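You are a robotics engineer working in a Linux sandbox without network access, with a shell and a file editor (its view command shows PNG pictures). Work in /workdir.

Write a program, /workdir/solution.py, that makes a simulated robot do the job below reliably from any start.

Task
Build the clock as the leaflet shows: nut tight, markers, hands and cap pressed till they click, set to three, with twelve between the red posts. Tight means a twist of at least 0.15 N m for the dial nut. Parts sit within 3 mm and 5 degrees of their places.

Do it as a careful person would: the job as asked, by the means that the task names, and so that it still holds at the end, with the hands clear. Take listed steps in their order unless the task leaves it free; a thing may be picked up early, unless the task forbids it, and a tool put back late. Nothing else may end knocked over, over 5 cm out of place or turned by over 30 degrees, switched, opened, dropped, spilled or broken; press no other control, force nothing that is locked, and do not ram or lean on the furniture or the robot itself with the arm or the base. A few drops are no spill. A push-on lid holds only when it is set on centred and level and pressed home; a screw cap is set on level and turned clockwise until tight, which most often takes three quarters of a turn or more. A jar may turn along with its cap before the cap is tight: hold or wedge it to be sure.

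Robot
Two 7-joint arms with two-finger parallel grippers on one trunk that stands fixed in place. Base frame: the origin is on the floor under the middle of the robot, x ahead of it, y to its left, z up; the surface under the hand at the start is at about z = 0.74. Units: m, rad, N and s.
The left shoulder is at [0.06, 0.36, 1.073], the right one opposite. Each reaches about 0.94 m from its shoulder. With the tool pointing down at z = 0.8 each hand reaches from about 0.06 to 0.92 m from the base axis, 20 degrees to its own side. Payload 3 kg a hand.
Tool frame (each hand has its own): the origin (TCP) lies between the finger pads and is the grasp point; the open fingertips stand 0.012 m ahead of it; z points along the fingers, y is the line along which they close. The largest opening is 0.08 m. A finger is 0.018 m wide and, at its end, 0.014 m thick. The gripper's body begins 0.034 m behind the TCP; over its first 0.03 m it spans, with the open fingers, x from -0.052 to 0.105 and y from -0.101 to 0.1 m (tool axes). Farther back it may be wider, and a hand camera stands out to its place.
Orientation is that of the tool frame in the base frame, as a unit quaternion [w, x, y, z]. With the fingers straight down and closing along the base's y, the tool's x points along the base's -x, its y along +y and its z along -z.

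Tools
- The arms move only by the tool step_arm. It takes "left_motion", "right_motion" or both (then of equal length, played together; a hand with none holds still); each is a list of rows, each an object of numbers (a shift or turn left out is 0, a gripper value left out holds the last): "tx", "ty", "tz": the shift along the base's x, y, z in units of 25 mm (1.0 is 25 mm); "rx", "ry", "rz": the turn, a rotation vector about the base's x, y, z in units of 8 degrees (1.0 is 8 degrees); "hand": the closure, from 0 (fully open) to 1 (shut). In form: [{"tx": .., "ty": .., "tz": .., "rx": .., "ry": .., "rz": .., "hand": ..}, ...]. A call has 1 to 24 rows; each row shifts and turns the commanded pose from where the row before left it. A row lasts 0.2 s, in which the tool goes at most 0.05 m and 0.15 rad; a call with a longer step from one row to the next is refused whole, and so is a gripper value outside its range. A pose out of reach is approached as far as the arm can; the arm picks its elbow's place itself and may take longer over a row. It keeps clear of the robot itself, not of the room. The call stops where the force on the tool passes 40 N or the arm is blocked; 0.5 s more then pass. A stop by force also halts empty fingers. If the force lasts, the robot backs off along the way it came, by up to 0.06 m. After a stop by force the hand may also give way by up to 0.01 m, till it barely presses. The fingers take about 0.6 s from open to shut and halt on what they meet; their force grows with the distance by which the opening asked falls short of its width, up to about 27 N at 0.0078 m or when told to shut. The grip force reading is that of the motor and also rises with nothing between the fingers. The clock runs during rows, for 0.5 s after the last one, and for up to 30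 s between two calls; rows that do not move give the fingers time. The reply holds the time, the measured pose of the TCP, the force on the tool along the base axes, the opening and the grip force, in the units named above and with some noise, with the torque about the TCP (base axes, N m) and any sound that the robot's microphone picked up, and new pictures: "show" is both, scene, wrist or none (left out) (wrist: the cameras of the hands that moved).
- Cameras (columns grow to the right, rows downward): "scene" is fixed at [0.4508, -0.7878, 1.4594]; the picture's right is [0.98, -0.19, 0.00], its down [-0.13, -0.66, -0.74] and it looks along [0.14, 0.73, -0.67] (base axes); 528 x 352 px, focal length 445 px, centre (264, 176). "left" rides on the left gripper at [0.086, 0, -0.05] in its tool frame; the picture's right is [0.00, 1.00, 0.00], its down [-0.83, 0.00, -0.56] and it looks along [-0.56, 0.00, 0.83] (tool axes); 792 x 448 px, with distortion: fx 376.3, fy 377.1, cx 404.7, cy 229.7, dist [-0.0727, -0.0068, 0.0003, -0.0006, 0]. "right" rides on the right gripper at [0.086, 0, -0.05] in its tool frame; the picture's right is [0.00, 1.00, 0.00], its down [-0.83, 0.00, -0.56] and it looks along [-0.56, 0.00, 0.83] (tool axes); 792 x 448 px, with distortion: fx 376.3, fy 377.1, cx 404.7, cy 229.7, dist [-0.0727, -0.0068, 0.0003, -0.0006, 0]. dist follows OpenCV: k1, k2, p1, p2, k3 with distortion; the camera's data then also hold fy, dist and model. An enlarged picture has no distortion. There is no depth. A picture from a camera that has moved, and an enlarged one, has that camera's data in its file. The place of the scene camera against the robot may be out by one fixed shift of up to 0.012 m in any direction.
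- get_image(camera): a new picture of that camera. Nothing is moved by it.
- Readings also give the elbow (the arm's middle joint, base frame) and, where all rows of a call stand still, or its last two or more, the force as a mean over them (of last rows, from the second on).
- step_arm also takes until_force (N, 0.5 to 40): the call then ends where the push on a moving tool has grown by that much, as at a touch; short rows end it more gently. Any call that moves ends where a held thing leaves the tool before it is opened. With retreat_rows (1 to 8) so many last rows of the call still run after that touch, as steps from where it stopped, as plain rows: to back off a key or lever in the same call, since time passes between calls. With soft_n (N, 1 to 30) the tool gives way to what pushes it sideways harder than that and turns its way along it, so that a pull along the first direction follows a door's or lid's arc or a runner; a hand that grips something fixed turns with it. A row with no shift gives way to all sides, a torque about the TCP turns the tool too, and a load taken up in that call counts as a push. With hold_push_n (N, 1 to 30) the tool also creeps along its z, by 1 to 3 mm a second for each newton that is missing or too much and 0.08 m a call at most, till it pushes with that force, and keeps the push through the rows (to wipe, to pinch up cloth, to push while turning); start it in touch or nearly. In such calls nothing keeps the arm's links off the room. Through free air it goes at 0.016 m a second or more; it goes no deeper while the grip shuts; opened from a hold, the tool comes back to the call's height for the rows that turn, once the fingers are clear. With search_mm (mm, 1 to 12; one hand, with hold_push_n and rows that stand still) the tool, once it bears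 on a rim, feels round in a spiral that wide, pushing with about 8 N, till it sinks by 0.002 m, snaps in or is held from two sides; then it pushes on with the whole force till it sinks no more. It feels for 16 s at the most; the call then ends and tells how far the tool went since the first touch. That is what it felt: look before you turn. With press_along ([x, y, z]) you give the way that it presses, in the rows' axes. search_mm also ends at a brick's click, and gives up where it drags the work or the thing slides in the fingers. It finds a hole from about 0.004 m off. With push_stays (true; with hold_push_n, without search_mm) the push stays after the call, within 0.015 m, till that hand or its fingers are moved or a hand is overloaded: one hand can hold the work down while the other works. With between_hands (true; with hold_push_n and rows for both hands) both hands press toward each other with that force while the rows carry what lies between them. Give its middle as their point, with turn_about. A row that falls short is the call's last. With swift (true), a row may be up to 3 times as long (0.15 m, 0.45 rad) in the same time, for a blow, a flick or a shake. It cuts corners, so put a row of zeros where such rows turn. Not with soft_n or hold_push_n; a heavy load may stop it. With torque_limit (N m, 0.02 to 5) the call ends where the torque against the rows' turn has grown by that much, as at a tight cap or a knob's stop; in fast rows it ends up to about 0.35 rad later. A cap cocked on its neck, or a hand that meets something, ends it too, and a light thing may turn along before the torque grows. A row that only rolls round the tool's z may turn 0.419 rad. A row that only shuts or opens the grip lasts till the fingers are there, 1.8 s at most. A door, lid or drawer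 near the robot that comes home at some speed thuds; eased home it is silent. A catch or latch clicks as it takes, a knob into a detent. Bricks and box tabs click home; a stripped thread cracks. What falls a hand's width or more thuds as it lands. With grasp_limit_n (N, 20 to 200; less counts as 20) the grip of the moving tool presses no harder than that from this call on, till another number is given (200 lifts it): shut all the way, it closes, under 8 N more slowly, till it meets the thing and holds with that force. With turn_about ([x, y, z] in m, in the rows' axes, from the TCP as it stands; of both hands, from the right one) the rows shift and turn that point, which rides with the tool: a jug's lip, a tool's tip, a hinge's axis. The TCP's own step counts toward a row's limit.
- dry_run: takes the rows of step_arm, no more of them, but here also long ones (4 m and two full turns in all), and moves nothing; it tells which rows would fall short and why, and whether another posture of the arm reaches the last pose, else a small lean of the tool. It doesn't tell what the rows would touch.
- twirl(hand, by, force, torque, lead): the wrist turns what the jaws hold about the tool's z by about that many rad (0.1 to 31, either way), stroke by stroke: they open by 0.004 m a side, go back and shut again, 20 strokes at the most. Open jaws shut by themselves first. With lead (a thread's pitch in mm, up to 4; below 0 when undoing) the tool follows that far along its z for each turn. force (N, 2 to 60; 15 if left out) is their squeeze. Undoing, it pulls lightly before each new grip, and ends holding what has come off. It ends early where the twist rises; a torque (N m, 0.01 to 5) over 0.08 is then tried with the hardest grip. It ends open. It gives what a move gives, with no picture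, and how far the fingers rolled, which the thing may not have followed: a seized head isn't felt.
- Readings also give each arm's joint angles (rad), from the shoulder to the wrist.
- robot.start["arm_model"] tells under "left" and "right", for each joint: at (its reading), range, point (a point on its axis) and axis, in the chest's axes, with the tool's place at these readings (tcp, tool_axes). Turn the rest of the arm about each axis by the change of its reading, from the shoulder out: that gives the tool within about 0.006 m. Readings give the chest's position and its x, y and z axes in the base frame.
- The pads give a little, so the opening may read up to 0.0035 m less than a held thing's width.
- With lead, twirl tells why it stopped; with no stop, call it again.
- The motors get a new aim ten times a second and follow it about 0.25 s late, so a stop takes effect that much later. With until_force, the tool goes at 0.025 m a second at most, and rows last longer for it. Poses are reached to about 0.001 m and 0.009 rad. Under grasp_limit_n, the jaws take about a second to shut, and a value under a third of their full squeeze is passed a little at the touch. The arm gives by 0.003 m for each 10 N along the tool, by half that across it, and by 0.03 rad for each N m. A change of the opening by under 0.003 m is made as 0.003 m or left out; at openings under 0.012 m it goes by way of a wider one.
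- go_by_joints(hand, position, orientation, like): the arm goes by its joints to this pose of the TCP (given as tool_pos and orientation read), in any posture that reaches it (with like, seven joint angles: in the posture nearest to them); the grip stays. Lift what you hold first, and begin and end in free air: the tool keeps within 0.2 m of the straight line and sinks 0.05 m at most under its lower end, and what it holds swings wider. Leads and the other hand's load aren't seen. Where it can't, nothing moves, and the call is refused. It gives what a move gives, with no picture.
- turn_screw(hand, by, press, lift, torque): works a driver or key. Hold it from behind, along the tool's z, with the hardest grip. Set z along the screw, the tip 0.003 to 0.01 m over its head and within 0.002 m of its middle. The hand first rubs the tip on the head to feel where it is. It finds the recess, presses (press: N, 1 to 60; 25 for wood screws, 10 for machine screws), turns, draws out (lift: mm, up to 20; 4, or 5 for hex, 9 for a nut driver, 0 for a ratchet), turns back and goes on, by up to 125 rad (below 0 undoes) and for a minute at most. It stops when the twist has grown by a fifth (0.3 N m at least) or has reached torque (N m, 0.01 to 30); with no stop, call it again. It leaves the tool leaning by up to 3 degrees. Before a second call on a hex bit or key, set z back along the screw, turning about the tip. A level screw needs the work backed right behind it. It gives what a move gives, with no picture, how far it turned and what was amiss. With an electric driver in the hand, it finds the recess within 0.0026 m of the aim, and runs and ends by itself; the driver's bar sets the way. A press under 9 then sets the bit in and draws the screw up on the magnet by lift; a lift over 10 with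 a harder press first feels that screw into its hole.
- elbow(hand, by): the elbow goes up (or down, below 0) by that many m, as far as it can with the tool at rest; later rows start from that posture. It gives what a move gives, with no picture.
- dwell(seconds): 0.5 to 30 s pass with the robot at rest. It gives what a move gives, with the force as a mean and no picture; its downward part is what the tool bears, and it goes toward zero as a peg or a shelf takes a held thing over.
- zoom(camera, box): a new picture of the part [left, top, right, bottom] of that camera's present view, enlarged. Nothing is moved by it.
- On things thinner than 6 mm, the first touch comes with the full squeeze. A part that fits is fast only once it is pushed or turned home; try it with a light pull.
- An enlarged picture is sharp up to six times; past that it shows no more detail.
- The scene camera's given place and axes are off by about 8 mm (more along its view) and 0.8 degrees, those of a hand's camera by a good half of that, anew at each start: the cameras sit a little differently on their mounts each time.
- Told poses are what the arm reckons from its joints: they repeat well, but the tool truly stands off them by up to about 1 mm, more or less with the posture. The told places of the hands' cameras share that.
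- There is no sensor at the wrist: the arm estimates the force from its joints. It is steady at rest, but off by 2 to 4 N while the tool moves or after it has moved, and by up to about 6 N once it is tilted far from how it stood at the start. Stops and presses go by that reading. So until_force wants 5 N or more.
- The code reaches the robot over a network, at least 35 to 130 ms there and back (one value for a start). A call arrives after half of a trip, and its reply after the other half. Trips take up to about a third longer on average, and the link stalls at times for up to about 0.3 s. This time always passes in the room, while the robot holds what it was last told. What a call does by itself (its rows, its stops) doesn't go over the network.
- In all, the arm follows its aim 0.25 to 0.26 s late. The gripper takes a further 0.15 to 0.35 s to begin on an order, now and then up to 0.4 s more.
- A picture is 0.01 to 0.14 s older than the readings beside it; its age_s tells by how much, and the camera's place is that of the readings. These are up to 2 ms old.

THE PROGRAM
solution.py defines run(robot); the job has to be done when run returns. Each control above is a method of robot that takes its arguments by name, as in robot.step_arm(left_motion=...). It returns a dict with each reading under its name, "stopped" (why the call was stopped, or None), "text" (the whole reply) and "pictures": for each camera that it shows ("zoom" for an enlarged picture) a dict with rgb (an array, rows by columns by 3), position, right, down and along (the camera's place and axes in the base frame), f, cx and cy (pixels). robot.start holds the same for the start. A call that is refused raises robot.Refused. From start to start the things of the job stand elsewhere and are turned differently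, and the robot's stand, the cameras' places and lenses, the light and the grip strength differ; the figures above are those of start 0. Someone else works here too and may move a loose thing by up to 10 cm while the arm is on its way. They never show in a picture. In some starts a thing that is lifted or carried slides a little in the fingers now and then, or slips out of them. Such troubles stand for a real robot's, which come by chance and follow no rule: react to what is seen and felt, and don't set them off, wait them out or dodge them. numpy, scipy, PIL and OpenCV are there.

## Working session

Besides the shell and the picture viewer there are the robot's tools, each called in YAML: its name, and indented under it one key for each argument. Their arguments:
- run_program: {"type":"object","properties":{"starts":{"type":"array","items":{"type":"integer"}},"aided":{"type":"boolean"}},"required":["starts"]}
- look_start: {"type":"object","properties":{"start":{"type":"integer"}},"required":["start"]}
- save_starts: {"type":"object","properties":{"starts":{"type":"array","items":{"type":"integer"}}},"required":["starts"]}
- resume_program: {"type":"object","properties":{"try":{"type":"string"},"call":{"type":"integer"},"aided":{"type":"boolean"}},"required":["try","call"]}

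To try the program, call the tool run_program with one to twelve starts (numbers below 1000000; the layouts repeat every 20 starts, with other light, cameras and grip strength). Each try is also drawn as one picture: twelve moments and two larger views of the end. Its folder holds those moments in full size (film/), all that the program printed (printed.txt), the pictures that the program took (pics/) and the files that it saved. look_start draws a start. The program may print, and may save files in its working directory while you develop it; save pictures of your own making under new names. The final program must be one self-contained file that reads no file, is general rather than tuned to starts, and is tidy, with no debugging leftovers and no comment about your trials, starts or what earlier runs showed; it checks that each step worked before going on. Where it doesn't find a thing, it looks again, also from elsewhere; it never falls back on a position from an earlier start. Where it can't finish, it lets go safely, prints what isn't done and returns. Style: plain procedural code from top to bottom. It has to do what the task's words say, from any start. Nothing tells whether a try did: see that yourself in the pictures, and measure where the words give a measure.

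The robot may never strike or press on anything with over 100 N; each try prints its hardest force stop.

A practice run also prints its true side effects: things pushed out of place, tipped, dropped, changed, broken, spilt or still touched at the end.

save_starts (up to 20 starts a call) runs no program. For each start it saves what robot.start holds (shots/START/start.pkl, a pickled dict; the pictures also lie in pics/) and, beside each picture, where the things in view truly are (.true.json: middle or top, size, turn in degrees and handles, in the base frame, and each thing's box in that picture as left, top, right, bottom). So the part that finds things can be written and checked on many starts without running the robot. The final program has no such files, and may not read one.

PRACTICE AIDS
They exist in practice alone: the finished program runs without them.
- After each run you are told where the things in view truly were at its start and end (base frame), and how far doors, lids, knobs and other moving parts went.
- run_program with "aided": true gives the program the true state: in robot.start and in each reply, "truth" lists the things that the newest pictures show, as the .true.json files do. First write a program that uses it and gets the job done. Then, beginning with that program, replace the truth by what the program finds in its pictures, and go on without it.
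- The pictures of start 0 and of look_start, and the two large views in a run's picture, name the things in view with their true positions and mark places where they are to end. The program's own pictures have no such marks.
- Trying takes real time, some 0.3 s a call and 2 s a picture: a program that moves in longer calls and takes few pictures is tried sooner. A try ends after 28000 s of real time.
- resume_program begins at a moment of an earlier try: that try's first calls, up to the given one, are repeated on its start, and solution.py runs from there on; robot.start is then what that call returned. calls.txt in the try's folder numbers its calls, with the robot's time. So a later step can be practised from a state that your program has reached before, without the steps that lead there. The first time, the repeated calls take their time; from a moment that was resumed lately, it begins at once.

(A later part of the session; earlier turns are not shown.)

```bash
cd /workdir; cat dev/p6b_mount.py dev/p9_run.py
```

```text
# ---------------------------------------------------------------- keeping track of the clock, whose cradle is loose

def shaft_point(height):
    return place(W.movement, [0, 0, height])


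def hole_point(hour):
    return place(W.panel, hole_places()[hour])


def seat_point(name):
    """Where the middle of a part's foot belongs."""
    return hole_point(W.hour) if PARTS[name].pin else shaft_point(SEATS[name])


def hand_for(point, preferred="left"):
    if W.held is not None:
        return W.held.hand
    return preferred if spare_reach(preferred, pose_at(point + 14 * MM * UP)) > 15 * MM else other(preferred)


def follow_clock(pose, former):
    """Moves all that is known of the clock on the table as one of its parts was seen to have moved."""
    now, before = (upright(np.r_[seen[:2, 3], 0], bearing(seen[:, 0])) for seen in (pose, former))
    change = now @ inverse(before)
    W.cradle, W.movement, W.panel = change @ W.cradle, change @ W.movement, change @ W.panel


def measure_dial(hand, point):
    """Measures the dial about a point, past what the hand may hold. Returns the picture."""
    view = hide_held(close_view(hand, point, 85 * MM))
    pose = search([view], dial_outline, turned(W.panel, np.arange(-3, 4) * DEG), 8 * MM, 0.7 * MM)[0]
    pose, seen = fit([view], dial_outline, pose, doubts(2 * MM, MM, DEG))
    print("   dial", (pose - W.panel)[:3, 3] * 1000, round(seen, 2))
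    if seen < 0.5:
        raise Trouble("the panel is not where it was")
    follow_clock(pose, W.panel)
    W.panel = pose
    return view


def measure_shaft(views, outline):
    """Measures where the shaft stands. With the panel on, the dial has been measured first."""
    pose = search(views, outline, [W.movement], (1.6 if W.panel_seated else 5) * MM, 0.4 * MM)[0]
    pose, seen = fit(views, outline, pose, doubts(MM, 0.3 * MM), 0.6 * MM)
    print("   shaft", (pose - W.movement)[:3, 3] * 1000, round(seen, 2), round(likeness(views, outline, pose), 2))
    if seen > 0.45:
        follow_clock(pose, W.movement)
    elif not W.panel_seated:
        raise Trouble("the shaft is not where it was")


def part_at(hand, name):
    """Looks whether a part stands on its seat or a little above it. Returns the pose of its foot, or None."""
    part, highest = without_blade(PARTS[name]), (10 if name == "dial nut" else 5) * MM
    outline = partial(round_outline, part)
    for yaw in (0, -60 * DEG):
        travel(hand, pose_at(seat_point(name) + 62 * MM * UP, yaw))
        if W.panel_seated:
            measure_dial(hand, seat_point(name))
        view = close_view(hand, [seat_point(name), seat_point(name) + 30 * MM * UP], part.radius + 10 * MM)
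        if SEATS.get(name, 1) < SEATS["hour hand"]:
            measure_shaft([view], partial(shaft_outline, above=SEATS[name] + part.height + highest - 3 * MM))
        foot = seat_point(name)
        poses = [upright(foot + (part.height + up) * UP) for up in np.arange(-1.5 * MM, highest, 0.4 * MM)]
        pose = search([view], outline, poses, 1.2 * MM, 0.4 * MM, [heading(yaw + np.pi / 2), np.zeros(3)])[0]
        pose, seen = fit([view], outline, pose, doubts(0.3 * MM, MM), 0.7 * MM)
        print("   sits", (pose[:3, 3] - foot - part.height * UP) * 1000, round(seen, 2), round(likeness([view], outline, pose), 2))
        if seen > 0.45 and tint_fits(view, name, pose):
            return pose @ frame(-part.height * UP)
    return None


def already_there(hand, name):
    """Whether an earlier attempt has left the part in its place."""
    there = W.attempt > 0 and W.held is None and part_at(hand, name) is not None
    W.lost, W.clicked = (None, W.clicked) if there else (W.lost, False)
    return there


def view_dial(hand, yaws):
    """Measures the dial from high up, at the handiest of these yaws. Returns the picture."""
    poses = [viewpoint(hand, W.panel[:3, 3], 0.25, yaw, 15 * DEG) for yaw in yaw_choices(hand, W.panel[:3, 3], yaws)]
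    travel(hand, max(poses, key=lambda pose: min(spare_reach(hand, pose), 10 * MM) - cramped(hand, pose)))
    set_jaws(hand, FULL_OPENING)
    return measure_dial(hand, W.panel[:3, 3])


def pointing_to(hour):
    return bearing(W.cradle[:, 0]) - hour * np.pi / 6


def blade_error(view, name):
    """The angle by which one of the clock's hands, which may droop, has to turn to point to its hour."""
    part, pointing = PARTS[name], pointing_to(HOURS[name])
    outline = partial(blade_outline, part)
    levels = turned(upright(seat_point(name) + part.height * UP, pointing), np.arange(-60, 61) * DEG)
    poses = [tipped(pose, droop * DEG * pose[:3, 1], -part.height / 2 * UP) for pose in levels for droop in (0, 3, 6, 9)]
    pose = search([view], outline, poses, 0, 0.6 * MM)[0]
    pose, seen = fit([view], outline, pose, doubts(0.3 * MM, MM, 3 * DEG, 2 * DEG))
    print("   blade", round(wrap(bearing(pose[:, 0]) - pointing) / DEG, 1), "droop", round(-np.arcsin(pose[2, 0]) / DEG, 1), round(seen, 2), round(likeness([view], outline, pose), 2))
    if seen < 0.4:
        raise Trouble(f"the {name} is not to be seen on the shaft")
    return wrap(pointing - bearing(pose[:, 0]))


# ---------------------------------------------------------------- putting parts on the shaft

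def blade_yaw(pointing):
    """The tool's yaw over the clock at which the held hand points this way."""
    hand = W.held.hand
    yaw = pointing - bearing((TOOL_DOWN @ W.held.pose[:3, :3])[:, 0])
    choices = [wrap(yaw) + turns * 2 * np.pi for turns in (-1, 0, 1)]
    return max(choices, key=lambda choice: spare_roll(hand, pose_at(W.movement[:3, 3], choice)))


def over_shaft(pointing=None):
    """Brings the held part just over the shaft's tip, measuring both. Returns the tool pose that has it on its seat."""
    hand, name, views = W.held.hand, W.held.name, []
    part, yaw = PARTS[name], 0.0 if pointing is None else blade_yaw(pointing)
    aside = max((yaw - 50 * DEG, yaw + 50 * DEG), key=lambda look: spare_roll(hand, pose_at(W.movement[:3, 3], look)))
    for look in (aside, yaw):
        beside = 13 * MM * bool(len(part.blade)) * heading(look + np.pi / 2)
        (move if views else travel)(hand, tool_with(shaft_point(SHAFT[-1][1]) + 12 * MM * UP + beside, look))
        if W.panel_seated and not views:
            measure_dial(hand, W.panel[:3, 3])
        tip = place(tool_now(hand) @ W.held.pose, [part_size(part), 0, -part.height])
        views.append(close_view(hand, [shaft_point(SEATS[name] - 8 * MM), held_point(), tip], part.radius + 7 * MM))
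        measure_held(views[-1])
    measure_shaft(views, partial(stack_outline, name))
    yaw = 0.0 if pointing is None else blade_yaw(pointing)
    move(hand, tool_with(shaft_point(SHAFT[-1][1] + 2.5 * MM), yaw), 0.05)
    return tool_with(seat_point(name), yaw)


def slide_on(hand, goal, slack, caught=0.0):
    """Lowers the held part to within some slack of its seat, feeling for the opening if it bears on a rim.
    Otherwise it is lifted off again, unless it is low enough to have been caught."""
    def within(height):
        print("   down", (pose_now(hand) - goal)[:3] * 1000)
        return W.clicked or pose_now(hand)[2] < goal[2] + height

    touch_down(hand, goal[2] - 2.5 * MM, step=1.5 * MM)
    if within(slack):
        return
    push(hand, 8, search_mm=2.5)
    if not within(min(slack, 4 * MM)):
        touch_down(hand, goal[2] - 2.5 * MM, step=1.5 * MM)
    if within(max(slack, caught)):
        return
    rise(hand)
    W.held.spoiled = W.attempt % 2 == 1
    raise Trouble(f"the {W.held.name} does not go on")


def press_with_fingers(hand, name, force):
    """Presses on a part's top with the fingertips, which stand to both sides of the shaft if it goes through."""
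    part = PARTS[name]
    pose = pose_at(seat_point(name) + (part.height + FINGERTIP) * UP)
    set_jaws(hand, 6 * MM if len(part.blade) else 3 * part.bore)
    travel(hand, raised(pose, 20 * MM))
    touch_down(hand, pose[2] - 3 * MM, step=1.2 * MM)
    push(hand, force)
    print("   top press", (pose_now(hand) - pose)[:3] * 1000, W.clicked)
    lift(hand, 30 * MM)


def fit_washer(name):
    hand = hand_for(shaft_point(SHAFT[-1][1]))
    if not already_there(hand, name):
        fetch(name, hand)
        slide_on(hand, over_shaft(), SHAFT[0][1] - SEATS[name] - 3 * MM)
        let_go()
    for _ in range(2):
        pose = part_at(hand, name)
        if pose is not None and pose[2, 3] < seat_point(name)[2] + 2.5 * MM:
            return
        press_with_fingers(hand, name, 6)
    W.lost = seat_point(name)
    raise Trouble(f"the {name} does not lie flat in its place")


def nut_is_tight(hand):
    """Whether a short further turn meets a twist well over the one asked for."""
    width = 2 * PARTS["dial nut"].radius
    if spare_roll(hand, W.aim[hand] - np.r_[0, 0, 0, 30 * DEG, 0, 0]) < 0:
        move(hand, W.aim[hand] + np.r_[0, 0, 0, 45 * DEG, 0, 0])
    gripped, start = grip(hand, width), W.aim[hand].copy()
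    stopped = play({hand: [start - np.r_[0, 0, 0, angle, 0, 0] for angle in np.arange(3, 16, 3) * DEG]}, torque_limit=NUT_TWIST)
    print("   twist", round((pose_now(hand) - start)[3] / DEG, 1), bool(stopped))
    return gripped and stopped is not None and "torque" in stopped


def twirl(hand, angle, lead):
    """Turns the nut clockwise stroke by stroke. Returns whether the twist has risen."""
    stopped = note(W.robot.twirl(hand=hand, by=angle, force=15, torque=NUT_TWIST, lead=lead / MM))["stopped"]
    follow_wrist(hand)
    return "twist" in (stopped or "")


def tighten_nut():
    """Starts the nut on its thread and runs it down, taking it afresh where it stands after every few turns."""
    hand, name = hand_for(shaft_point(SHAFT[-1][1])), "dial nut"
    part, tight = PARTS[name], False
    if not already_there(hand, name):
        fetch(name, hand)
        slide_on(hand, over_shaft(), 8.2 * MM, 13 * MM)
        W.held = None
        twirl(hand, 12, NUT_PITCH)
        lift(hand, 30 * MM)
    for _ in range(7):
        pose = part_at(hand, name)
        if pose is None:
            W.lost = seat_point(name)
            raise Trouble("the dial nut is not on the bush")
        left = max(pose[2, 3] - seat_point(name)[2], 0.0)
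        if tight and left < 2.5 * MM:
            return
        set_jaws(hand, 2 * part.radius + 10 * MM)
        move(hand, grip_pose(part, upright(seat_point(name) + (part.height + left / 2) * UP), W.aim[hand][3]), 0.05)
        tight = (twirl(hand, 31, NUT_PITCH / 2) or left < 1.5 * MM) and nut_is_tight(hand)
        set_jaws(hand, 2 * part.radius + 10 * MM)
        lift(hand, 30 * MM)
    raise Trouble("the dial nut does not come tight")


def turn_hand(hand, name, angle):
    """Turns a hand by its hub while it is still loose on the shaft."""
    part, seat = PARTS[name], seat_point(name)
    yaws = yaw_choices(hand, seat, pointing_to(HOURS[name]) - angle + np.array([0, np.pi]))
    yaw = next((yaw for yaw in yaws if spare_roll(hand, pose_at(seat, yaw + angle)) > 3 * DEG), yaws[0])
    goal = grip_pose(part, upright(seat + (part.height + MM) * UP), yaw)
    set_jaws(hand, 2 * part.radius + 8 * MM)
    travel(hand, raised(goal, 30 * MM))
    touch_down(hand, goal[2], step=3 * MM)
    set_jaws(hand, 0)
    play(lines({hand: W.aim[hand] + np.r_[0, 0, 0, angle, 0, 0]}, 0.03), torque_limit=0.25)
    set_jaws(hand, 2 * part.radius + 8 * MM)
    lift(hand, 30 * MM)


def fit_hand(name, preferred):
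    """A hand may turn in the jaws and is fast once it has clicked, so it is pressed home only when it is seen to point right.
    The look goes along its blade, which droops while it is loose."""
    hand, hour = hand_for(shaft_point(SHAFT[-1][1]), preferred), HOURS[name]
    if not already_there(hand, name):
        fetch(name, hand, pointing_to(hour))
        slide_on(hand, over_shaft(pointing_to(hour)), 3 * MM)
        let_go()
    for _ in range(6):
        if W.clicked:
            return
        error = blade_error(view_dial(hand, pointing_to(hour) + np.array([0, np.pi])), name)
        if abs(error) > (1.5 + W.attempt / 2) * DEG:
            turn_hand(hand, name, error)
        else:
            press_with_fingers(hand, name, 30)
    if not W.clicked:
        raise Trouble(f"the {name} does not click home at {hour}")


def click_home(hand, name):
    """Presses the held part home, and then with the fingertips if it has not clicked."""
    if W.held is not None:
        push(hand, 20)
        print("   pushed", W.clicked)
        let_go()
    for force in (28, 30, 30):
        if W.clicked:
            return
        if part_at(hand, name) is None:
            W.lost = seat_point(name)
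            raise Trouble(f"the {name} is not in its place")
        press_with_fingers(hand, name, force)
    if not W.clicked:
        raise Trouble(f"the {name} does not click")


def fit_cap():
    hand, name = hand_for(shaft_point(SHAFT[-1][1])), "cap"
    if not already_there(hand, name):
        fetch(name, hand)
        slide_on(hand, over_shaft(), 2.2 * MM)
    click_home(hand, name)


# ---------------------------------------------------------------- the markers

def over_hole(hour):
    """Brings the held marker just over its hole, measuring both. Returns the tool pose that has it on its seat."""
    hand, part = W.held.hand, PARTS[W.held.name]
    travel(hand, tool_with(hole_point(hour) + 60 * MM * UP, 0.0))
    measure_dial(hand, hole_point(hour))
    move(hand, tool_with(hole_point(hour) + (part.pin + 10 * MM) * UP, 0.0))
    view = close_view(hand, [hole_point(hour), held_point()], 14 * MM)
    measure_held(view)
    outline = partial(hole_outline, hole_kind(hour))
    hole = search([view], outline, [upright(hole_point(hour))], 2 * MM, 0.3 * MM)[0]
    hole, seen = fit([view], outline, hole, doubts(MM, 0.3 * MM), 0.6 * MM)
    print("   hole", hour, (hole[:3, 3] - hole_point(hour)) * 1000, round(seen, 2))
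    middle = (hole[:3, 3] + hole_point(hour)) / 2 if seen > 0.45 else hole_point(hour)
    move(hand, tool_with(middle + (part.pin + 2 * MM) * UP, 0.0), 0.03)
    return tool_with(middle, 0.0)


def set_marker(name):
    """Sets a marker into one of the empty holes of its size, those beside the left hand's spare spot last."""
    if W.attempt == 0:
        empty = [hour for hour in range(12) if hole_kind(hour) == name and hour not in W.filled]
        W.hour = max(empty, key=lambda hour: apart(hole_point(hour), spare_spot("left")))
    hand = hand_for(hole_point(W.hour))
    if not already_there(hand, name):
        fetch(name, hand)
        slide_on(hand, over_hole(W.hour), 2.3 * MM)
    click_home(hand, name)
    W.filled.add(W.hour)


# ---------------------------------------------------------------- the job

def lift_hands():
    """Takes both hands up; one that holds nothing opens first."""
    rest()
    for hand in HANDS:
        follow_wrist(hand)
        if W.aim[hand][2] < W.table + CARRY - 3 * MM and (W.held is None or W.held.hand != hand):
            set_jaws(hand, min(opening(hand) + 8 * MM, FULL_OPENING))
        rise(hand)
        if np.abs(W.aim[hand][4:]).max() > 30 * DEG:
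            move(hand, roomy(hand, pose_at(W.aim[hand][:3], W.aim[hand][3])))


def regroup():
    """After a trouble: the hands up, and a fresh look at where the clock stands."""
    W.views.clear()
    lift_hands()
    if W.cradle is not None:
        measure_cradle(W.held.hand if W.held else hand_for(W.cradle[:3, 3] + 0.1 * UP))


def inspect_clock():
    """Checks from above that the markers and the cap are in their places and that the hands show three o'clock."""
    view = view_dial(hand_for(shaft_point(SHAFT[-1][1])), (np.array([0, 20, -20]) + (0, 40, -40)[W.attempt % 3]) * DEG)
    for name, foot in [(hole_kind(hour), hole_point(hour)) for hour in range(12)] + [("cap", seat_point("cap"))]:
        part = PARTS[name]
        score = search([view], partial(round_outline, part), [upright(foot + part.height * UP)], 2 * MM, 0.5 * MM)[1]
        print("   final", name[:3], round(score, 2))
        if score < 0.35:
            raise Trouble(f"a {name} is not in its place")
    for name, hour in HOURS.items():
        error = abs(blade_error(view, name))
        print(f"The {name} is {error / DEG:.1f} degrees off {hour}.")
        if error > 5 * DEG:
            raise Trouble(f"the {name} does not point to {hour}")


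def troubles():
    """What may end an attempt. The last two arise when a picture leaves nothing to fit or no pose is left to choose from."""
    return Trouble, W.robot.Refused, ValueError, IndexError


def persist(name, step):
    """Tries a step until it has worked. Returns whether it has."""
    W.clicked = False
    for W.attempt in range(6):
        try:
            if W.attempt:
                regroup()
            step()
            return True
        except troubles() as trouble:
            print(f"Trouble with the {name}: {trouble}")
    return False


STEPS = [("right camera's calibration", partial(calibrate, "right")),
         ("left camera's calibration", partial(calibrate, "left")),
         ("movement", seat_movement),
         ("rubber washer", partial(fit_washer, "rubber washer")),
         ("panel", seat_panel),
         ("brass washer", partial(fit_washer, "brass washer")),
         ("dial nut", tighten_nut),
         *[(f"large marker {count + 1}", partial(set_marker, "large marker")) for count in range(4)],
         *[(f"small marker {count + 1}", partial(set_marker, "small marker")) for count in range(8)],
         ("hour hand", partial(fit_hand, "hour hand", "right")),
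         ("minute hand", partial(fit_hand, "minute hand", "left")),
         ("cap", fit_cap),
         ("last look at the clock", inspect_clock)]


def stand_back():
    """Sets down what a hand may still hold, and takes both hands away from the clock."""
    def free_hand():
        if W.held is not None and W.held.name == "movement":
            touch_down(W.held.hand, W.table + FINGERTIP + CASE_HEIGHT, step=4 * MM)
            let_go()
        elif W.held is not None:
            set_down()

    for action in (free_hand, free_hand, lift_hands, partial(park, "left"), partial(park, "right")):
        try:
            action()
        except troubles() as trouble:
            print(f"Trouble in standing back: {trouble}")


def run(robot):
    begin(robot)
    undone = [name for name, _ in dropwhile(lambda step: persist(*step), STEPS)]
    stand_back()
    print("Not done: " + ", ".join(undone) if undone else "The clock is built and set to three.")
```

```bash
cd /workdir; grep -n "" runs/062_start179/log.txt | awk -F: '{ $1=""; print }' | awk '/#24[0-9] /,/#275 /' | cut -c1-230; echo ......; awk '/#365 /,/#384 /' runs/062_start179/log.txt | cut -c1-230; grep -n "top press\|pushed False" runs/062_start179/log.txt
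```

```text
   #242 t319 step_arm 3  l [532.9 163.3 791.3] F[-0. -1.  0.] w31.8 
    part brass washer [533.15 162.8  757.73] 0.82 True
   #245 t321 step_arm 1  l [533.1 162.7 774.4] F[0. 0. 0.] w31.8 
   #246 t322 step_arm 5 {'until_force'  6.0} l [533.3 163.1 766.2] F[0. 0. 1.] w31.8 
   #247 t324 step_arm 1{'hand'  1.0}  l [533.2 163.1 766.2] F[0. 0. 1.] w20.7 
    grip [-0.27  0.    8.77] 0 False
   #248 t325 step_arm 3  l [533.2 162.8 775.8] F[-0.  2. -1.] w20.7 
   #249 t326 step_arm 3  l [533.3 162.9 879.7] F[0. 0. 1.] w20.7 
   #250 t330 step_arm 14  l [ 490.3 -109.9  880. ] F[ 2.  1. -1.] w20.7 
   #251 t331 go_by_joints 0 [ 0.81  0.51  0.03  1.88 -0.02  0.76 -0.03] l [ 490. -109.  880.] F[ 1. -0. -1.] w20.7 
   #252 t332 step_arm 2  l [ 489.8 -109.2  857.3] F[ 0. -0. -0.] w20.7 
    dial [ 0.35 -1.2   0.01] 1.0
    held -0.07 [-0.31 -0.08  8.76] 0.0 0.8
   #256 t335 step_arm 7  l [ 489.2 -111.4  856.1] F[ 0. -0. -1.] w20.7 
    held -0.07 [-0.31 -0.1   8.75] 0.0 0.76
    shaft [-0.6   0.02 -0.18] 0.84 0.7
   #259 t337 step_arm 1  l [ 488.5 -110.4  847.8] F[-1.  1.  1.] w20.7 
   #260 t343 step_arm 24 {'until_force'  6.0} l [ 489.3 -110.9  812.6] F[1. 1. 4.] w20.7 
   #261 t344 step_arm 2 {'until_force'  6.0} l [ 489.1 -110.8  812.6] F[1. 1. 3.] w20.7 stopped in row 2 (left hand)  the force on the tool changed by as much as was asked; the commanded pose now lies on the row's line, as far alo
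    down [ 0.04 -0.09  1.57]
   #262 t345 step_arm 1{'hand'  0.61625}  l [ 489.1 -110.8  812.7] F[-0.  0.  2.] w30.7  stopped in row 1 (left hand)  the force on the tool passed its limit at 40 N (the readings are from after the stop); the commanded pose is no
   #263 t346 step_arm 1{'hand'  0.61625}  l [ 489.  -110.6  812.9] F[0. 0. 2.] w33.7  stopped in row 1 (left hand)  the force on the tool passed its limit at 40 N (the readings are from after the stop); the commanded pose is now t
   #264 t347 step_arm 1{'hand'  0.61625}  l [ 489.  -110.5  813. ] F[0. 0. 2.] w30.7 
   #265 t348 step_arm 2  l [ 489.1 -110.6  842.4] F[ 1.  1. -0.] w30.7 
   #266 t349 step_arm 1  l [ 489.5 -110.4  862.4] F[-0.  1.  1.] w30.7 
    dial [ 0.79  0.53 -0.29] 1.0
    shaft [-0.92 -0.28 -0.04] 0.85 0.72
    sits [-0.03  0.03 -0.71] 0.76 0.71
 == step 6 dial nut call 269 real 174 elbow y 0.36
   #270 t352 step_arm 1{'hand'  0.59}  l [ 489.5 -110.4  862.8] F[0. 1. 0.] w33.7 
   #271 t353 step_arm 1  l [ 488.9 -111.2  879.6] F[0. 1. 0.] w33.7 
   #272 t355 step_arm 6  l [531.5 109.  880.1] F[ 0. -0.  1.] w33.7 
    part dial nut [532.04 107.88 757.72] 0.87 True
   #275 t357 step_arm 3  l [532.4 108.2 792.1] F[0. 2. 0.] w33.7 
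......
287:   pushed False
297:   top press [ 0.1  -0.49  1.52] True
492:   pushed False
502:   top press [ 0.5  -0.84  1.38] True
726:   pushed False
736:   top press [ 0.52 -0.48  1.54] True
785:   top press [ 0.37 -0.36 -0.23] True
827:   top press [ 0.98 -1.23  0.27] True
```

View /workdir/runs/062_start179/film.png

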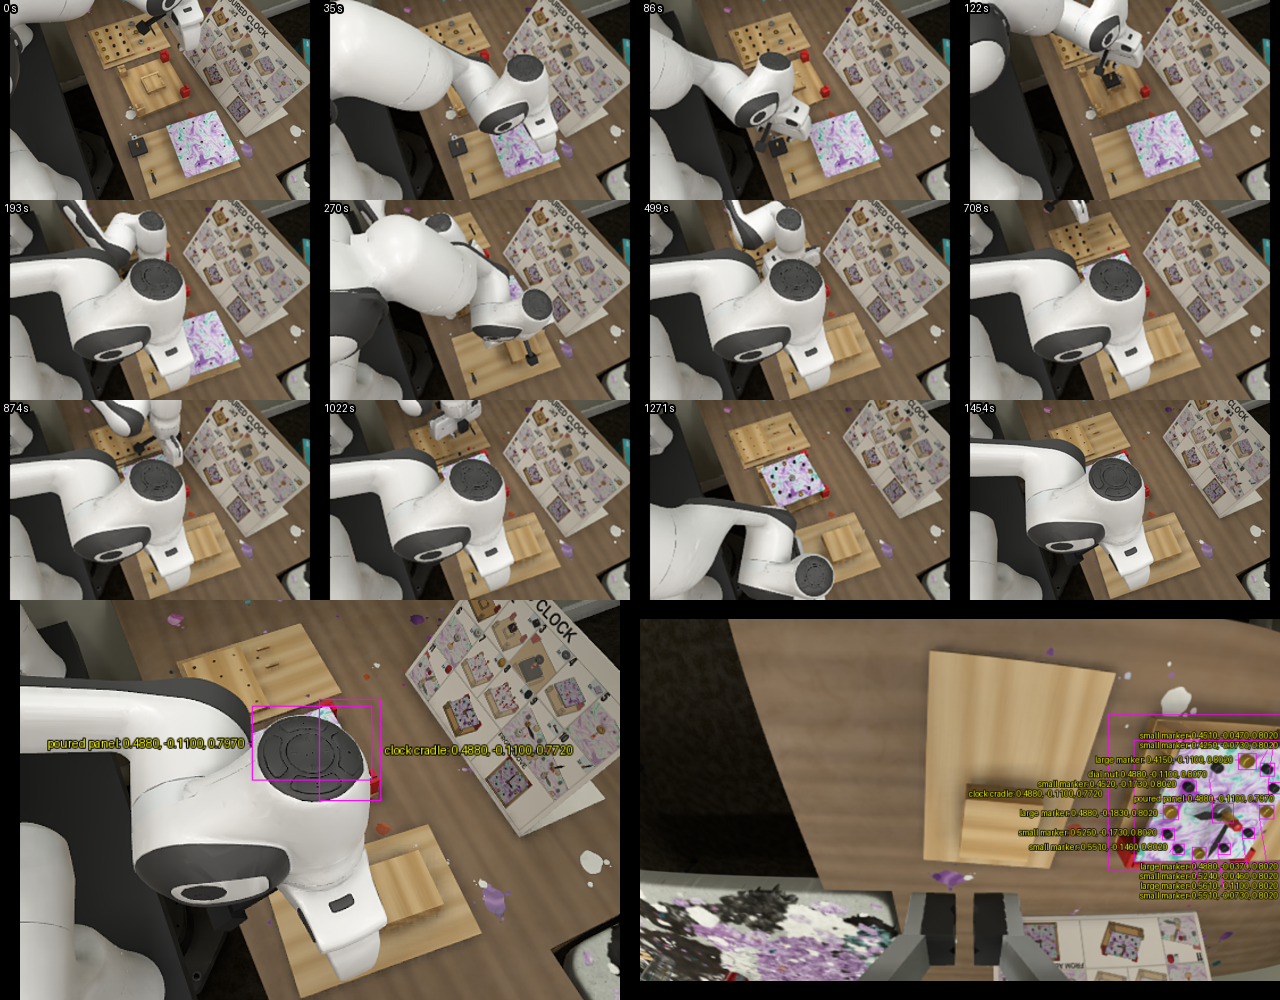

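```bash
cd /workdir; grep -n -B14 -A26 "#376 " runs/062_start179/log.txt | cut -c1-200; cat dev/p4_handle.py
```

```text
294-  #361 t591 step_arm 1  l [ 563.3 -110.6  841.4] F[2. 1. 2.] w0.0 
295-  #362 t595 step_arm 20 {'until_force': 6.0} l [ 563.2 -110.4  823.1] F[2. 0. 1.] w0.0  stopped in row 19 (left hand): the force on the tool changed by as much as was asked; the commanded pose now
296-  #363 t598 step_arm 8 {'hold_push_n': 28, 'press_along': [0, 0, -1]} l [ 563.5 -110.7  821.8] F[-7.  9. 28.] w0.0 heard: snap 
297-   top press [ 0.1  -0.49  1.52] True
298-  #364 t598 step_arm 2  l [ 563.4 -110.5  837.4] F[1. 1. 1.] w0.0 
299-== step 8 large marker 2 call 365 real 300 elbow y 0.31
300-  #366 t601 step_arm 1{'hand': 0.675}  l [ 563.4 -110.6  837.7] F[1. 0. 1.] w25.9 
301-  #367 t602 step_arm 2  l [ 563.1 -110.5  880.5] F[ 1.  0. -0.] w25.9 
302-  #368 t604 step_arm 8  l [378.  127.8 879.5] F[2. 0. 0.] w25.9 
303-   part large marker [378.34 126.22 765.12] 0.93 True
304-  #371 t607 step_arm 3  l [378.8 126.2 799.2] F[2. 0. 1.] w25.9 
305-   part large marker [378.71 125.98 765.69] 0.93 True
306-  #374 t609 step_arm 1  l [377.1 125.5 783.7] F[ 2. -1.  0.] w25.9 
307-  #375 t611 step_arm 7 {'until_force': 6.0} l [377.  125.9 771.4] F[ 2. -0.  1.] w25.9 
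308:  #376 t612 step_arm 1{'hand': 1.0}  l [377.  125.9 771.5] F[ 1. -1.  1.] w14.1  stopped in row 1 (left hand): the force on the tool passed its limit at 40 N (the readings are from after the stop)
309-  #377 t612 step_arm 1{'hand': 1.0}  l [376.9 126.1 771.5] F[ 1. -1.  1.] w14.1  stopped in row 1 (left hand): the held thing left the tool; the commanded pose is now the measured one
310-  #378 t613 step_arm 1{'hand': 1.0}  l [376.8 126.1 771.4] F[ 1. -1.  1.] w14.1 
311-   grip [-0.17 -0.    4.04] 0 False
312-  #379 t614 step_arm 3  l [377.2 126.  781.3] F[ 1. -1.  1.] w14.1 
313-  #380 t616 step_arm 3  l [376.5 126.8 879.3] F[1. 1. 1.] w14.1 
314-  #381 t620 step_arm 17  l [ 490.7 -183.4  879.9] F[1. 1. 0.] w14.1 
315-  #382 t620 step_arm 1  l [ 491.  -183.3  872.7] F[1. 1. 1.] w14.1 
316-   dial [0.64 0.07 0.12] 1.0
317-  #385 t623 step_arm 3  l [ 490.8 -183.4  827.3] F[1. 0. 0.] w14.1 
318-   held 1.1 [ 0.49 -0.04  4.05] 0.0 0.55
319-   SLID? [-0.1   0.17  0.66] 0 0.72
320-   hole 9 [-0.32  0.08  0.07] 0.96
321-  #388 t625 step_arm 2  l [ 490.6 -183.5  820.3] F[1. 0. 0.] w14.1 
322-  #389 t627 step_arm 7 {'until_force': 6.0} l [ 491.  -183.5  814.1] F[2. 1. 0.] w14.1  stopped in row 7 (left hand): the force on the tool changed by as much as was asked; the commanded pose now 
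323-   down [ 0.44 -0.16  0.96]
324-  #390 t629 step_arm 8 {'hold_push_n': 20, 'press_along': [0, 0, -1]} l [ 490.6 -183.5  812.7] F[-4.  9. 20.] w14.4 heard: snap 
325-   pushed True
326-  #391 t631 step_arm 1{'hand': 0.6950000000000001}  l [ 490.6 -183.4  812.7] F[1. 0. 1.] w24.4 
327-  #392 t632 step_arm 2  l [ 490.3 -183.   832.5] F[1. 1. 1.] w24.4 
328-== step 9 large marker 3 call 393 real 318 elbow y 0.33
329-  #394 t634 step_arm 1{'hand': 0.675}  l [ 490.3 -183.1  832.5] F[1. 1. 1.] w24.4 
330-  #395 t636 step_arm 2  l [ 490.8 -183.   879.8] F[1. 1. 0.] w24.4 
331-  #396 t638 step_arm 10  l [376.6 172.8 880.6] F[2. 0. 1.] w24.4 
332-   part large marker [378.77 172.07 764.67] 0.93 True
333-  #399 t640 step_arm 3  l [379.  171.7 799. ] F[ 1. -1.  2.] w24.4 
334-   part large marker [379.15 172.13 765.46] 0.93 True


# ---------------------------------------------------------------- getting about and looking around

CARRY = 140 * MM  # the height above the table at which the tool travels
PARKING = {"left": (0.5, 0.35, 1.2), "right": (0.36, -0.44, 1.05)}
LOOKOUTS = {"left": ((0.53, 0.17, 1.02, 22), (0.42, 0.17, 1.02, 22), (0.6, 0.2, 1.02, 15), (0.48, -0.04, 1.04, 22),
                     (0.62, 0.02, 1.04, 15)),  # the tool's place and its pitch in degrees
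            "right": ((0.51, -0.3, 1.08, 22), (0.42, -0.33, 1.02, 22), (0.6, -0.35, 1.02, 15), (0.48, -0.1, 1.04, 22),
                      (0.62, -0.14, 1.04, 15))}
CALIBRATION_VIEWS = ((-70, 12, 0.22), (0, -8, 0.27), (0, 18, 0.2), (80, 25, 0.2), (160, 12, 0.22))  # yaw, pitch, range


def other(hand):
    return HANDS[hand == "left"]


def is_unsafe(hand, pose):
    """Whether the left elbow, which may have a wall beside it, would swing outward at this tool pose."""
    return hand == "left" and cramped(hand, pose) > 5 * MM


def rise(hand):
    """Straight up to the travelling height."""
    for _ in range(2):
        short = W.table + CARRY - W.aim[hand][2]
        if short > 3 * MM:
            lift(hand, short, 0.2)


def swing(hand, goal):
    """Goes to a tool pose by the joints, which leaves turns to the last one and sets the elbow upright over the arm."""
    joints, angle = reading(hand, "joint angles"), azimuth(hand, goal)
    like = [-SIDE[hand] * angle, joints[1], 0.0, joints[3], 0.0, joints[5], SIDE[hand] * (goal[3] - angle)]
    x, y, z, w = Rotation.from_matrix(tool_frame(goal)[:3, :3]).as_quat().tolist()
    try:
        reply = note(W.robot.go_by_joints(hand=hand, position=goal[:3].tolist(), orientation=[w, x, y, z],
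                                          like=[float(joint) for joint in like]))
    except W.robot.Refused:
        print("   swing refused", hand, goal, joints)
        move(hand, goal)
        return
    W.aim[hand] = goal.copy()
    if reply["stopped"]:
        W.aim[hand] = pose_now(hand)
        raise Trouble(f"a turn was stopped: {reply['stopped']}")


def cross(hand, goal):
    """A move high above the table. Big turns by rows would swing the elbow out, so they are left to the wrist.
    An elbow that has drifted is set upright; the tool dips meanwhile, so over the clock it goes higher first."""
    unturned = goal.copy()
    unturned[3] = W.aim[hand][3] + azimuth(hand, goal) - azimuth(hand, W.aim[hand])
    small = abs(goal[3] - unturned[3]) < 50 * DEG
    if small or np.abs(unturned - W.aim[hand]).max() > 2 * MM:
        move(hand, goal if small else unturned)
    drift = abs(reading(hand, "joint angles")[2])
    if drift > 0.5 and goal[2] < W.table + 0.2 and W.cradle is not None and apart(goal, W.cradle[:3, 3]) < 0.14:
        move(hand, raised(W.aim[hand], 50 * MM))
        swing(hand, raised(goal, 50 * MM))
        move(hand, goal)
    elif drift > 0.3 or not small:
        swing(hand, goal)


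def park(hand):
    """Takes a hand out of the way. The left arm goes by its joints, since on a straight way its elbow would swing outward."""
    goal = pose_at(PARKING[hand])
    if np.abs(W.aim[hand] - goal).max() > 0.02:
        rise(hand)
        neutral = np.r_[W.aim[hand][:3], azimuth(hand, W.aim[hand]), W.aim[hand][4:]]
        if abs(neutral[3] - W.aim[hand][3]) > 120 * DEG:
            swing(hand, neutral)
        (swing if hand == "left" else cross)(hand, goal)


def travel(hand, goal):
    """Up, across and down to a tool pose, with the other hand out of the way."""
    if is_unsafe(hand, goal):
        raise Trouble("the left elbow has no room for this move")
    park(other(hand))
    if apart(goal, W.aim[hand]) > 15 * MM or np.abs(goal[3:] - W.aim[hand][3:]).max() > 10 * DEG:
        rise(hand)
        cross(hand, raised(goal, max(0.0, W.table + CARRY - goal[2])))
        if goal[2] > W.table + CARRY - MM:
            return
    move(hand, goal)


def lookout(hand, index):
    *position, pitch = LOOKOUTS[hand][index]
    return pose_at(position, 0.0, pitch * DEG)


def look_around(hand):
    """Yields wide pictures of the table: the latest ones first, then new ones from place after place."""
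    yield from sorted(W.views[::-1], key=lambda view: view.hand != hand)[:4]
    for looker in (hand, other(hand)):
        for index in range(len(LOOKOUTS[looker])):
            travel(looker, lookout(looker, index))
            W.views.append(wide_view(looker))
            yield W.views[-1]


def calibration_marks(view):
    """The panel's holes for the right camera, the markers in their rack for the left one."""
    if view.hand == "right":
        panel = find_panel(view, W.table + PANEL_ON_BLOCK)
        if panel is None:
            return [], []
        panel[:3, 3] = on_level(view, project(view, panel[:3, 3]), W.table + PANEL_ON_BLOCK)
        outlines = [partial(hole_outline, hole_kind(hour)) for hour in range(12)]
        return outlines, place(panel, hole_places())
    markers = [(name, pose) for name in ("small marker", "large marker") for pose in find_parts(view, name)]
    middle = np.median([pose[:3, 3] for _, pose in markers] or [np.zeros(3)], 0)
    markers = [(name, pose) for name, pose in markers if apart(pose[:3, 3], middle) < 0.13]
    if len(markers) < 6:
        return [], []
    pixels = project(view, [pose[:3, 3] for _, pose in markers])
    return ([partial(round_outline, PARTS[name]) for name, _ in markers],
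            on_level(view, pixels, W.table + PARTS["small marker"].top))


def calibrate(hand):
    """Finds how a camera really sits on its hand, by looking at the same marks from all round."""
    for index in (0, 1, 0, 2, 3):
        W.mount[hand] = W.told_mount[hand]
        travel(hand, lookout(hand, index))
        overview = wide_view(hand)
        outlines, marks = calibration_marks(overview)
        if not outlines:
            continue
        views = []
        for yaw, pitch, distance in CALIBRATION_VIEWS:
            yaw = yaw if hand == "right" else -yaw - 20
            poses = [viewpoint(hand, np.mean(marks, 0), distance, yaw * DEG, (pitch + more) * DEG)
                     for more in sorted(range(-24, 25, 3), key=abs)]
            travel(hand, min(poses, key=partial(cramped, hand, margin=25 * MM)))
            views.append(close_view(hand, marks, 25 * MM))
        marks, spread = solve_mount(views, outlines, marks, rigid=hand == "right")
        if spread < 0.5 * MM:
            W.mount_doubt[hand] = 1.5 * MM
            overview.camera = overview.tool @ W.mount[hand]
            W.views.append(overview)
            if hand == "right":
                W.table = marks[0, 2] - PANEL_ON_BLOCK
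            return
    raise Trouble(f"the {hand} camera could not be calibrated")


# ---------------------------------------------------------------- gripping and feeling

def touch_down(hand, z, force=6.0, step=1.0 * MM):
    """Lowers the tool slowly to the height z. Returns whether it touched something on the way.
    The force reading is noisy, so a touch well above that height counts only if it comes again."""
    for _ in range(2):
        goal = raised(W.aim[hand], z - W.aim[hand][2])
        touched = play(lines({hand: goal}, step / 0.2), until_force=force) is not None
        if not touched or W.aim[hand][2] < z + 9 * MM:
            break
    return touched


def grip(hand, width):
    """Shuts the jaws. Returns whether they stand as on a thing of this width."""
    set_jaws(hand, 0)
    return width - 4.5 * MM < opening(hand) < width + 1.5 * MM


def hold(hand, name, pose):
    """Notes that the jaws have gripped a thing at this pose. Rubber gives, and the movement's shaft has thinner steps."""
    least = {"rubber washer": 15 * MM, "movement": LEAST_OPENING}.get(name, opening(hand) - 2.5 * MM)
    W.held = SimpleNamespace(hand=hand, name=name, pose=inverse(tool_now(hand)) @ pose, least=least, spoiled=False)


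def let_go():
    hand, W.held = W.held.hand, None
    set_jaws(hand, opening(hand) + 10 * MM)
    lift(hand, 30 * MM)


def push(hand, force, seconds=1.6, **options):
    """Presses straight down with this force."""
    rows = {hand + "_motion": [row()] * round(seconds / 0.2)}
    note(W.robot.step_arm(**rows, hold_push_n=force, press_along=[0, 0, -1], **options))
    W.aim[hand] = pose_now(hand)


def clearance(pose, floor):
    """How far the hand's body and camera stay from the clock and from a level floor at this tool pose."""
    points = place(tool_frame(pose), HAND_POINTS)
    local = place(inverse(W.cradle), points)
    level = np.abs(local[:, :2]).max(1)
    return min(points[:, 2].min() - floor, *(np.maximum(level - half, local[:, 2] - top).min() for half, top in CLOCK_STEPS))


def yaw_choices(hand, position, yaws):
    """The given yaws and their full turns that the wrist can take at this place, nearest to neutral first."""
    choices = [wrap(yaw) + turns * 2 * np.pi for yaw in yaws for turns in (-1, 0, 1)]
    return sorted((yaw for yaw in choices if spare_roll(hand, pose_at(position, yaw)) > 8 * DEG), key=abs)
```

```bash
cd /workdir; sed -n 372,500p tmp/final_try.py
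```

```text
    centre = (picture["cx"] - 0.5, picture["cy"] - 0.5)
    return make_view(hand, picture, rgb, picture["f"], centre, np.ones(rgb.shape[:2], np.uint8))


def wide_view(hand):
    """The camera's whole field at twice its resolution, blended from four enlarged pictures."""
    lens = W.lens[hand]
    f, size, centre = 2 * lens.f, tuple(int(n) for n in 2.1 * lens.size), 2.1 * lens.centre
    total, weights = np.zeros((size[1], size[0], 3), np.float32), np.zeros(size[::-1], np.float32)
    for corner in np.array([(0, 0), (0.46, 0), (0, 0.46), (0.46, 0.46)]):
        picture = enlarge(hand, np.r_[corner * lens.size, (corner + 0.54) * lens.size])
        scale = f / picture["f"]
        warp = np.c_[scale * np.eye(2), centre - scale * np.array([picture["cx"] - 0.5, picture["cy"] - 0.5])]
        inside = np.pad(np.ones(np.array(picture["rgb"].shape[:2]) - 4, np.uint8), 2)
        weight = cv2.warpAffine(cv2.distanceTransform(inside, cv2.DIST_L1, 3), warp, size)
        tile = cv2.warpAffine(picture["rgb"], warp, size).astype(np.float32)
        shared = (weight > 1) & (weights > 1)
        if shared.any():
            tile *= (total[shared] / weights[shared, None]).sum(0) / tile[shared].sum(0)
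        total += tile * weight[..., None]
        weights += weight
    rgb = total / np.maximum(weights, 1e-6)[..., None]
    return make_view(hand, picture, rgb, f, centre, (weights > 1).astype(np.uint8))


def viewpoint(hand, target, distance, yaw=0.0, pitch=0.0):
    """The tool pose that has the target in the middle of the hand's picture."""
    pose = pose_at(np.zeros(3), yaw, pitch)
    pose[:3] = target - place(tool_frame(pose) @ W.mount[hand], [0, 0, distance])
    return pose


def begin(robot):
    W.robot, W.reply, W.table, W.pushed = robot, robot.start, TABLE_Z, 0.0
    W.settled = W.clicked = W.panel_carried = W.panel_seated = False
    W.cradle = W.movement = W.panel = W.leaflet = W.held = W.lost = W.taken = W.examined = None
    W.views, W.failed_grips, W.homes, W.filled = [], [], {}, set()
    W.aim, W.lens, W.told_mount, W.mount, W.mount_doubt = {}, {}, {}, {}, {}
    for hand in HANDS:
        picture = robot.start["pictures"][hand]
        W.aim[hand] = tool_pose(tool_now(hand), 0.0)
        W.lens[hand] = SimpleNamespace(f=picture["f"], centre=np.array([picture["cx"], picture["cy"]]),
                                       k1=picture["dist"][0], k2=picture["dist"][1],
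                                       size=np.array(picture["rgb"].shape[1::-1], float))
        W.told_mount[hand] = inverse(tool_now(hand)) @ told_camera(picture)
        W.mount[hand], W.mount_doubt[hand] = W.told_mount[hand], 8 * MM


# ---------------------------------------------------------------- outlines
# An outline is a function of the eye's place in a thing's frame. It gives rows of points on the
# thing's visible edges, each followed by the edge's direction.

def ring(radius, z, count=48, centre=(0, 0)):
    angles = (np.arange(count) + 0.5) * 2 * np.pi / count
    return np.c_[radius * heading(angles) + [centre[0], centre[1], z], heading(angles + np.pi / 2)]


def segment(a, b, count=8):
    a, b = np.array(a, float), np.array(b, float)
    return np.c_[np.linspace(a, b, count + 2)[1:-1], np.tile(unit(b - a), (count, 1))]


def carried(pose, edges):
    return np.c_[place(pose, edges[:, :3]), edges[:, 3:] @ pose[:3, :3].T]


def facing(edges, eye):
    """Which points of an anticlockwise level edge have their outer side toward the eye."""
    return (np.cross(edges[:, 3:], UP) * (eye - edges[:, :3])).sum(1) > 0


def flanks(radius, low, high, eye, count=6):
    """The two straight edges of an upright cylinder."""
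    distance = np.hypot(eye[0], eye[1])
    if distance < 2 * radius or distance * (high - low) < 1.2 * MM * np.linalg.norm(eye):
        return np.zeros((0, 6))
    feet = radius * heading(bearing(eye) + np.array([-1, 1]) * np.arccos(radius / distance))
    return np.vstack([segment(foot + low * UP, foot + high * UP, count) for foot in feet])


def rounded_rim(part, eye):
    """Where a part's bevelled or domed top stands against the background."""
    curve = (part.radius ** 2 + part.dome ** 2) / (2 * part.dome) if part.dome else part.bevel
    least = np.arccos(part.radius / curve) if part.dome else 0.0
    edges = ring(1, 0)
    slopes = np.arctan(-(edges[:, :3] @ eye) / (eye[2] + 1e-9))
    normals = np.maximum(slopes, least)[:, None]
    edges[:, :3] *= part.radius + curve * (np.cos(normals) - np.cos(least))
    edges[:, 2:3] = part.dome + curve * (np.sin(normals) - 1)
    return edges[slopes > 0]


def round_outline(part, eye):
    """A disc, ring, marker, cap or hub with the middle of its top at the origin, seen from any side."""
    above, below = eye[2] > 0, eye[2] < -part.height
    foot = ring(part.radius, -part.height)
    edges = [foot[facing(foot, eye) != below]]
    if part.bore and above:
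        edges += [ring(part.bore, 0, 32), ring(part.radius - part.bevel, 0)]
    else:
        edges += [flanks(part.radius, -part.height, -part.bevel, eye), rounded_rim(part, eye)]
    if part.bore and below:
        edges += [ring(part.bore, -part.height, 32)]
    if part.pin:
        end = -part.height - part.pin
        tip = ring(part.pin_radius - MM, end, 12)
        pin = np.vstack([flanks(part.pin_radius, end + MM, -part.height, eye, 4), tip[facing(tip, eye) != (eye[2] < end)]])
        crossings = pin[:, :3] + (eye - pin[:, :3]) * ((part.height + pin[:, 2]) / (pin[:, 2] - eye[2]))[:, None]
        edges.append(pin[below | (np.hypot(*crossings[:, :2].T) > part.radius + 0.5 * MM)])
    if len(part.blade):
        edges.append(blade_outline(part, eye))
    return np.vstack(edges)


def fallen_outline(part, eye):
    """A part without its blade, with the inner edges that tell its top from its foot."""
    edges = [round_outline(without_blade(part), eye)]
    if part.bore:
        return edges[0]
    if eye[2] < -part.height:
        foot = ring(part.radius, -part.height)
        edges += [foot[facing(foot, eye)]] + [ring(SHAFT[-1][0], -part.height, 16)] * bool(part.dome)
    elif eye[2] > 0:
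        top = ring(part.radius - part.bevel / 2, -part.bevel / 2)
        edges.append(top[facing(top, eye)])
    if part.pin and eye[2] < -part.height - part.pin:
        base, tip = ring(part.pin_radius, -part.height, 24), ring(part.pin_radius - MM, -part.height - part.pin, 12)
        edges += [base[facing(base, eye)], tip[facing(tip, eye)]]
    return np.vstack(edges)
```

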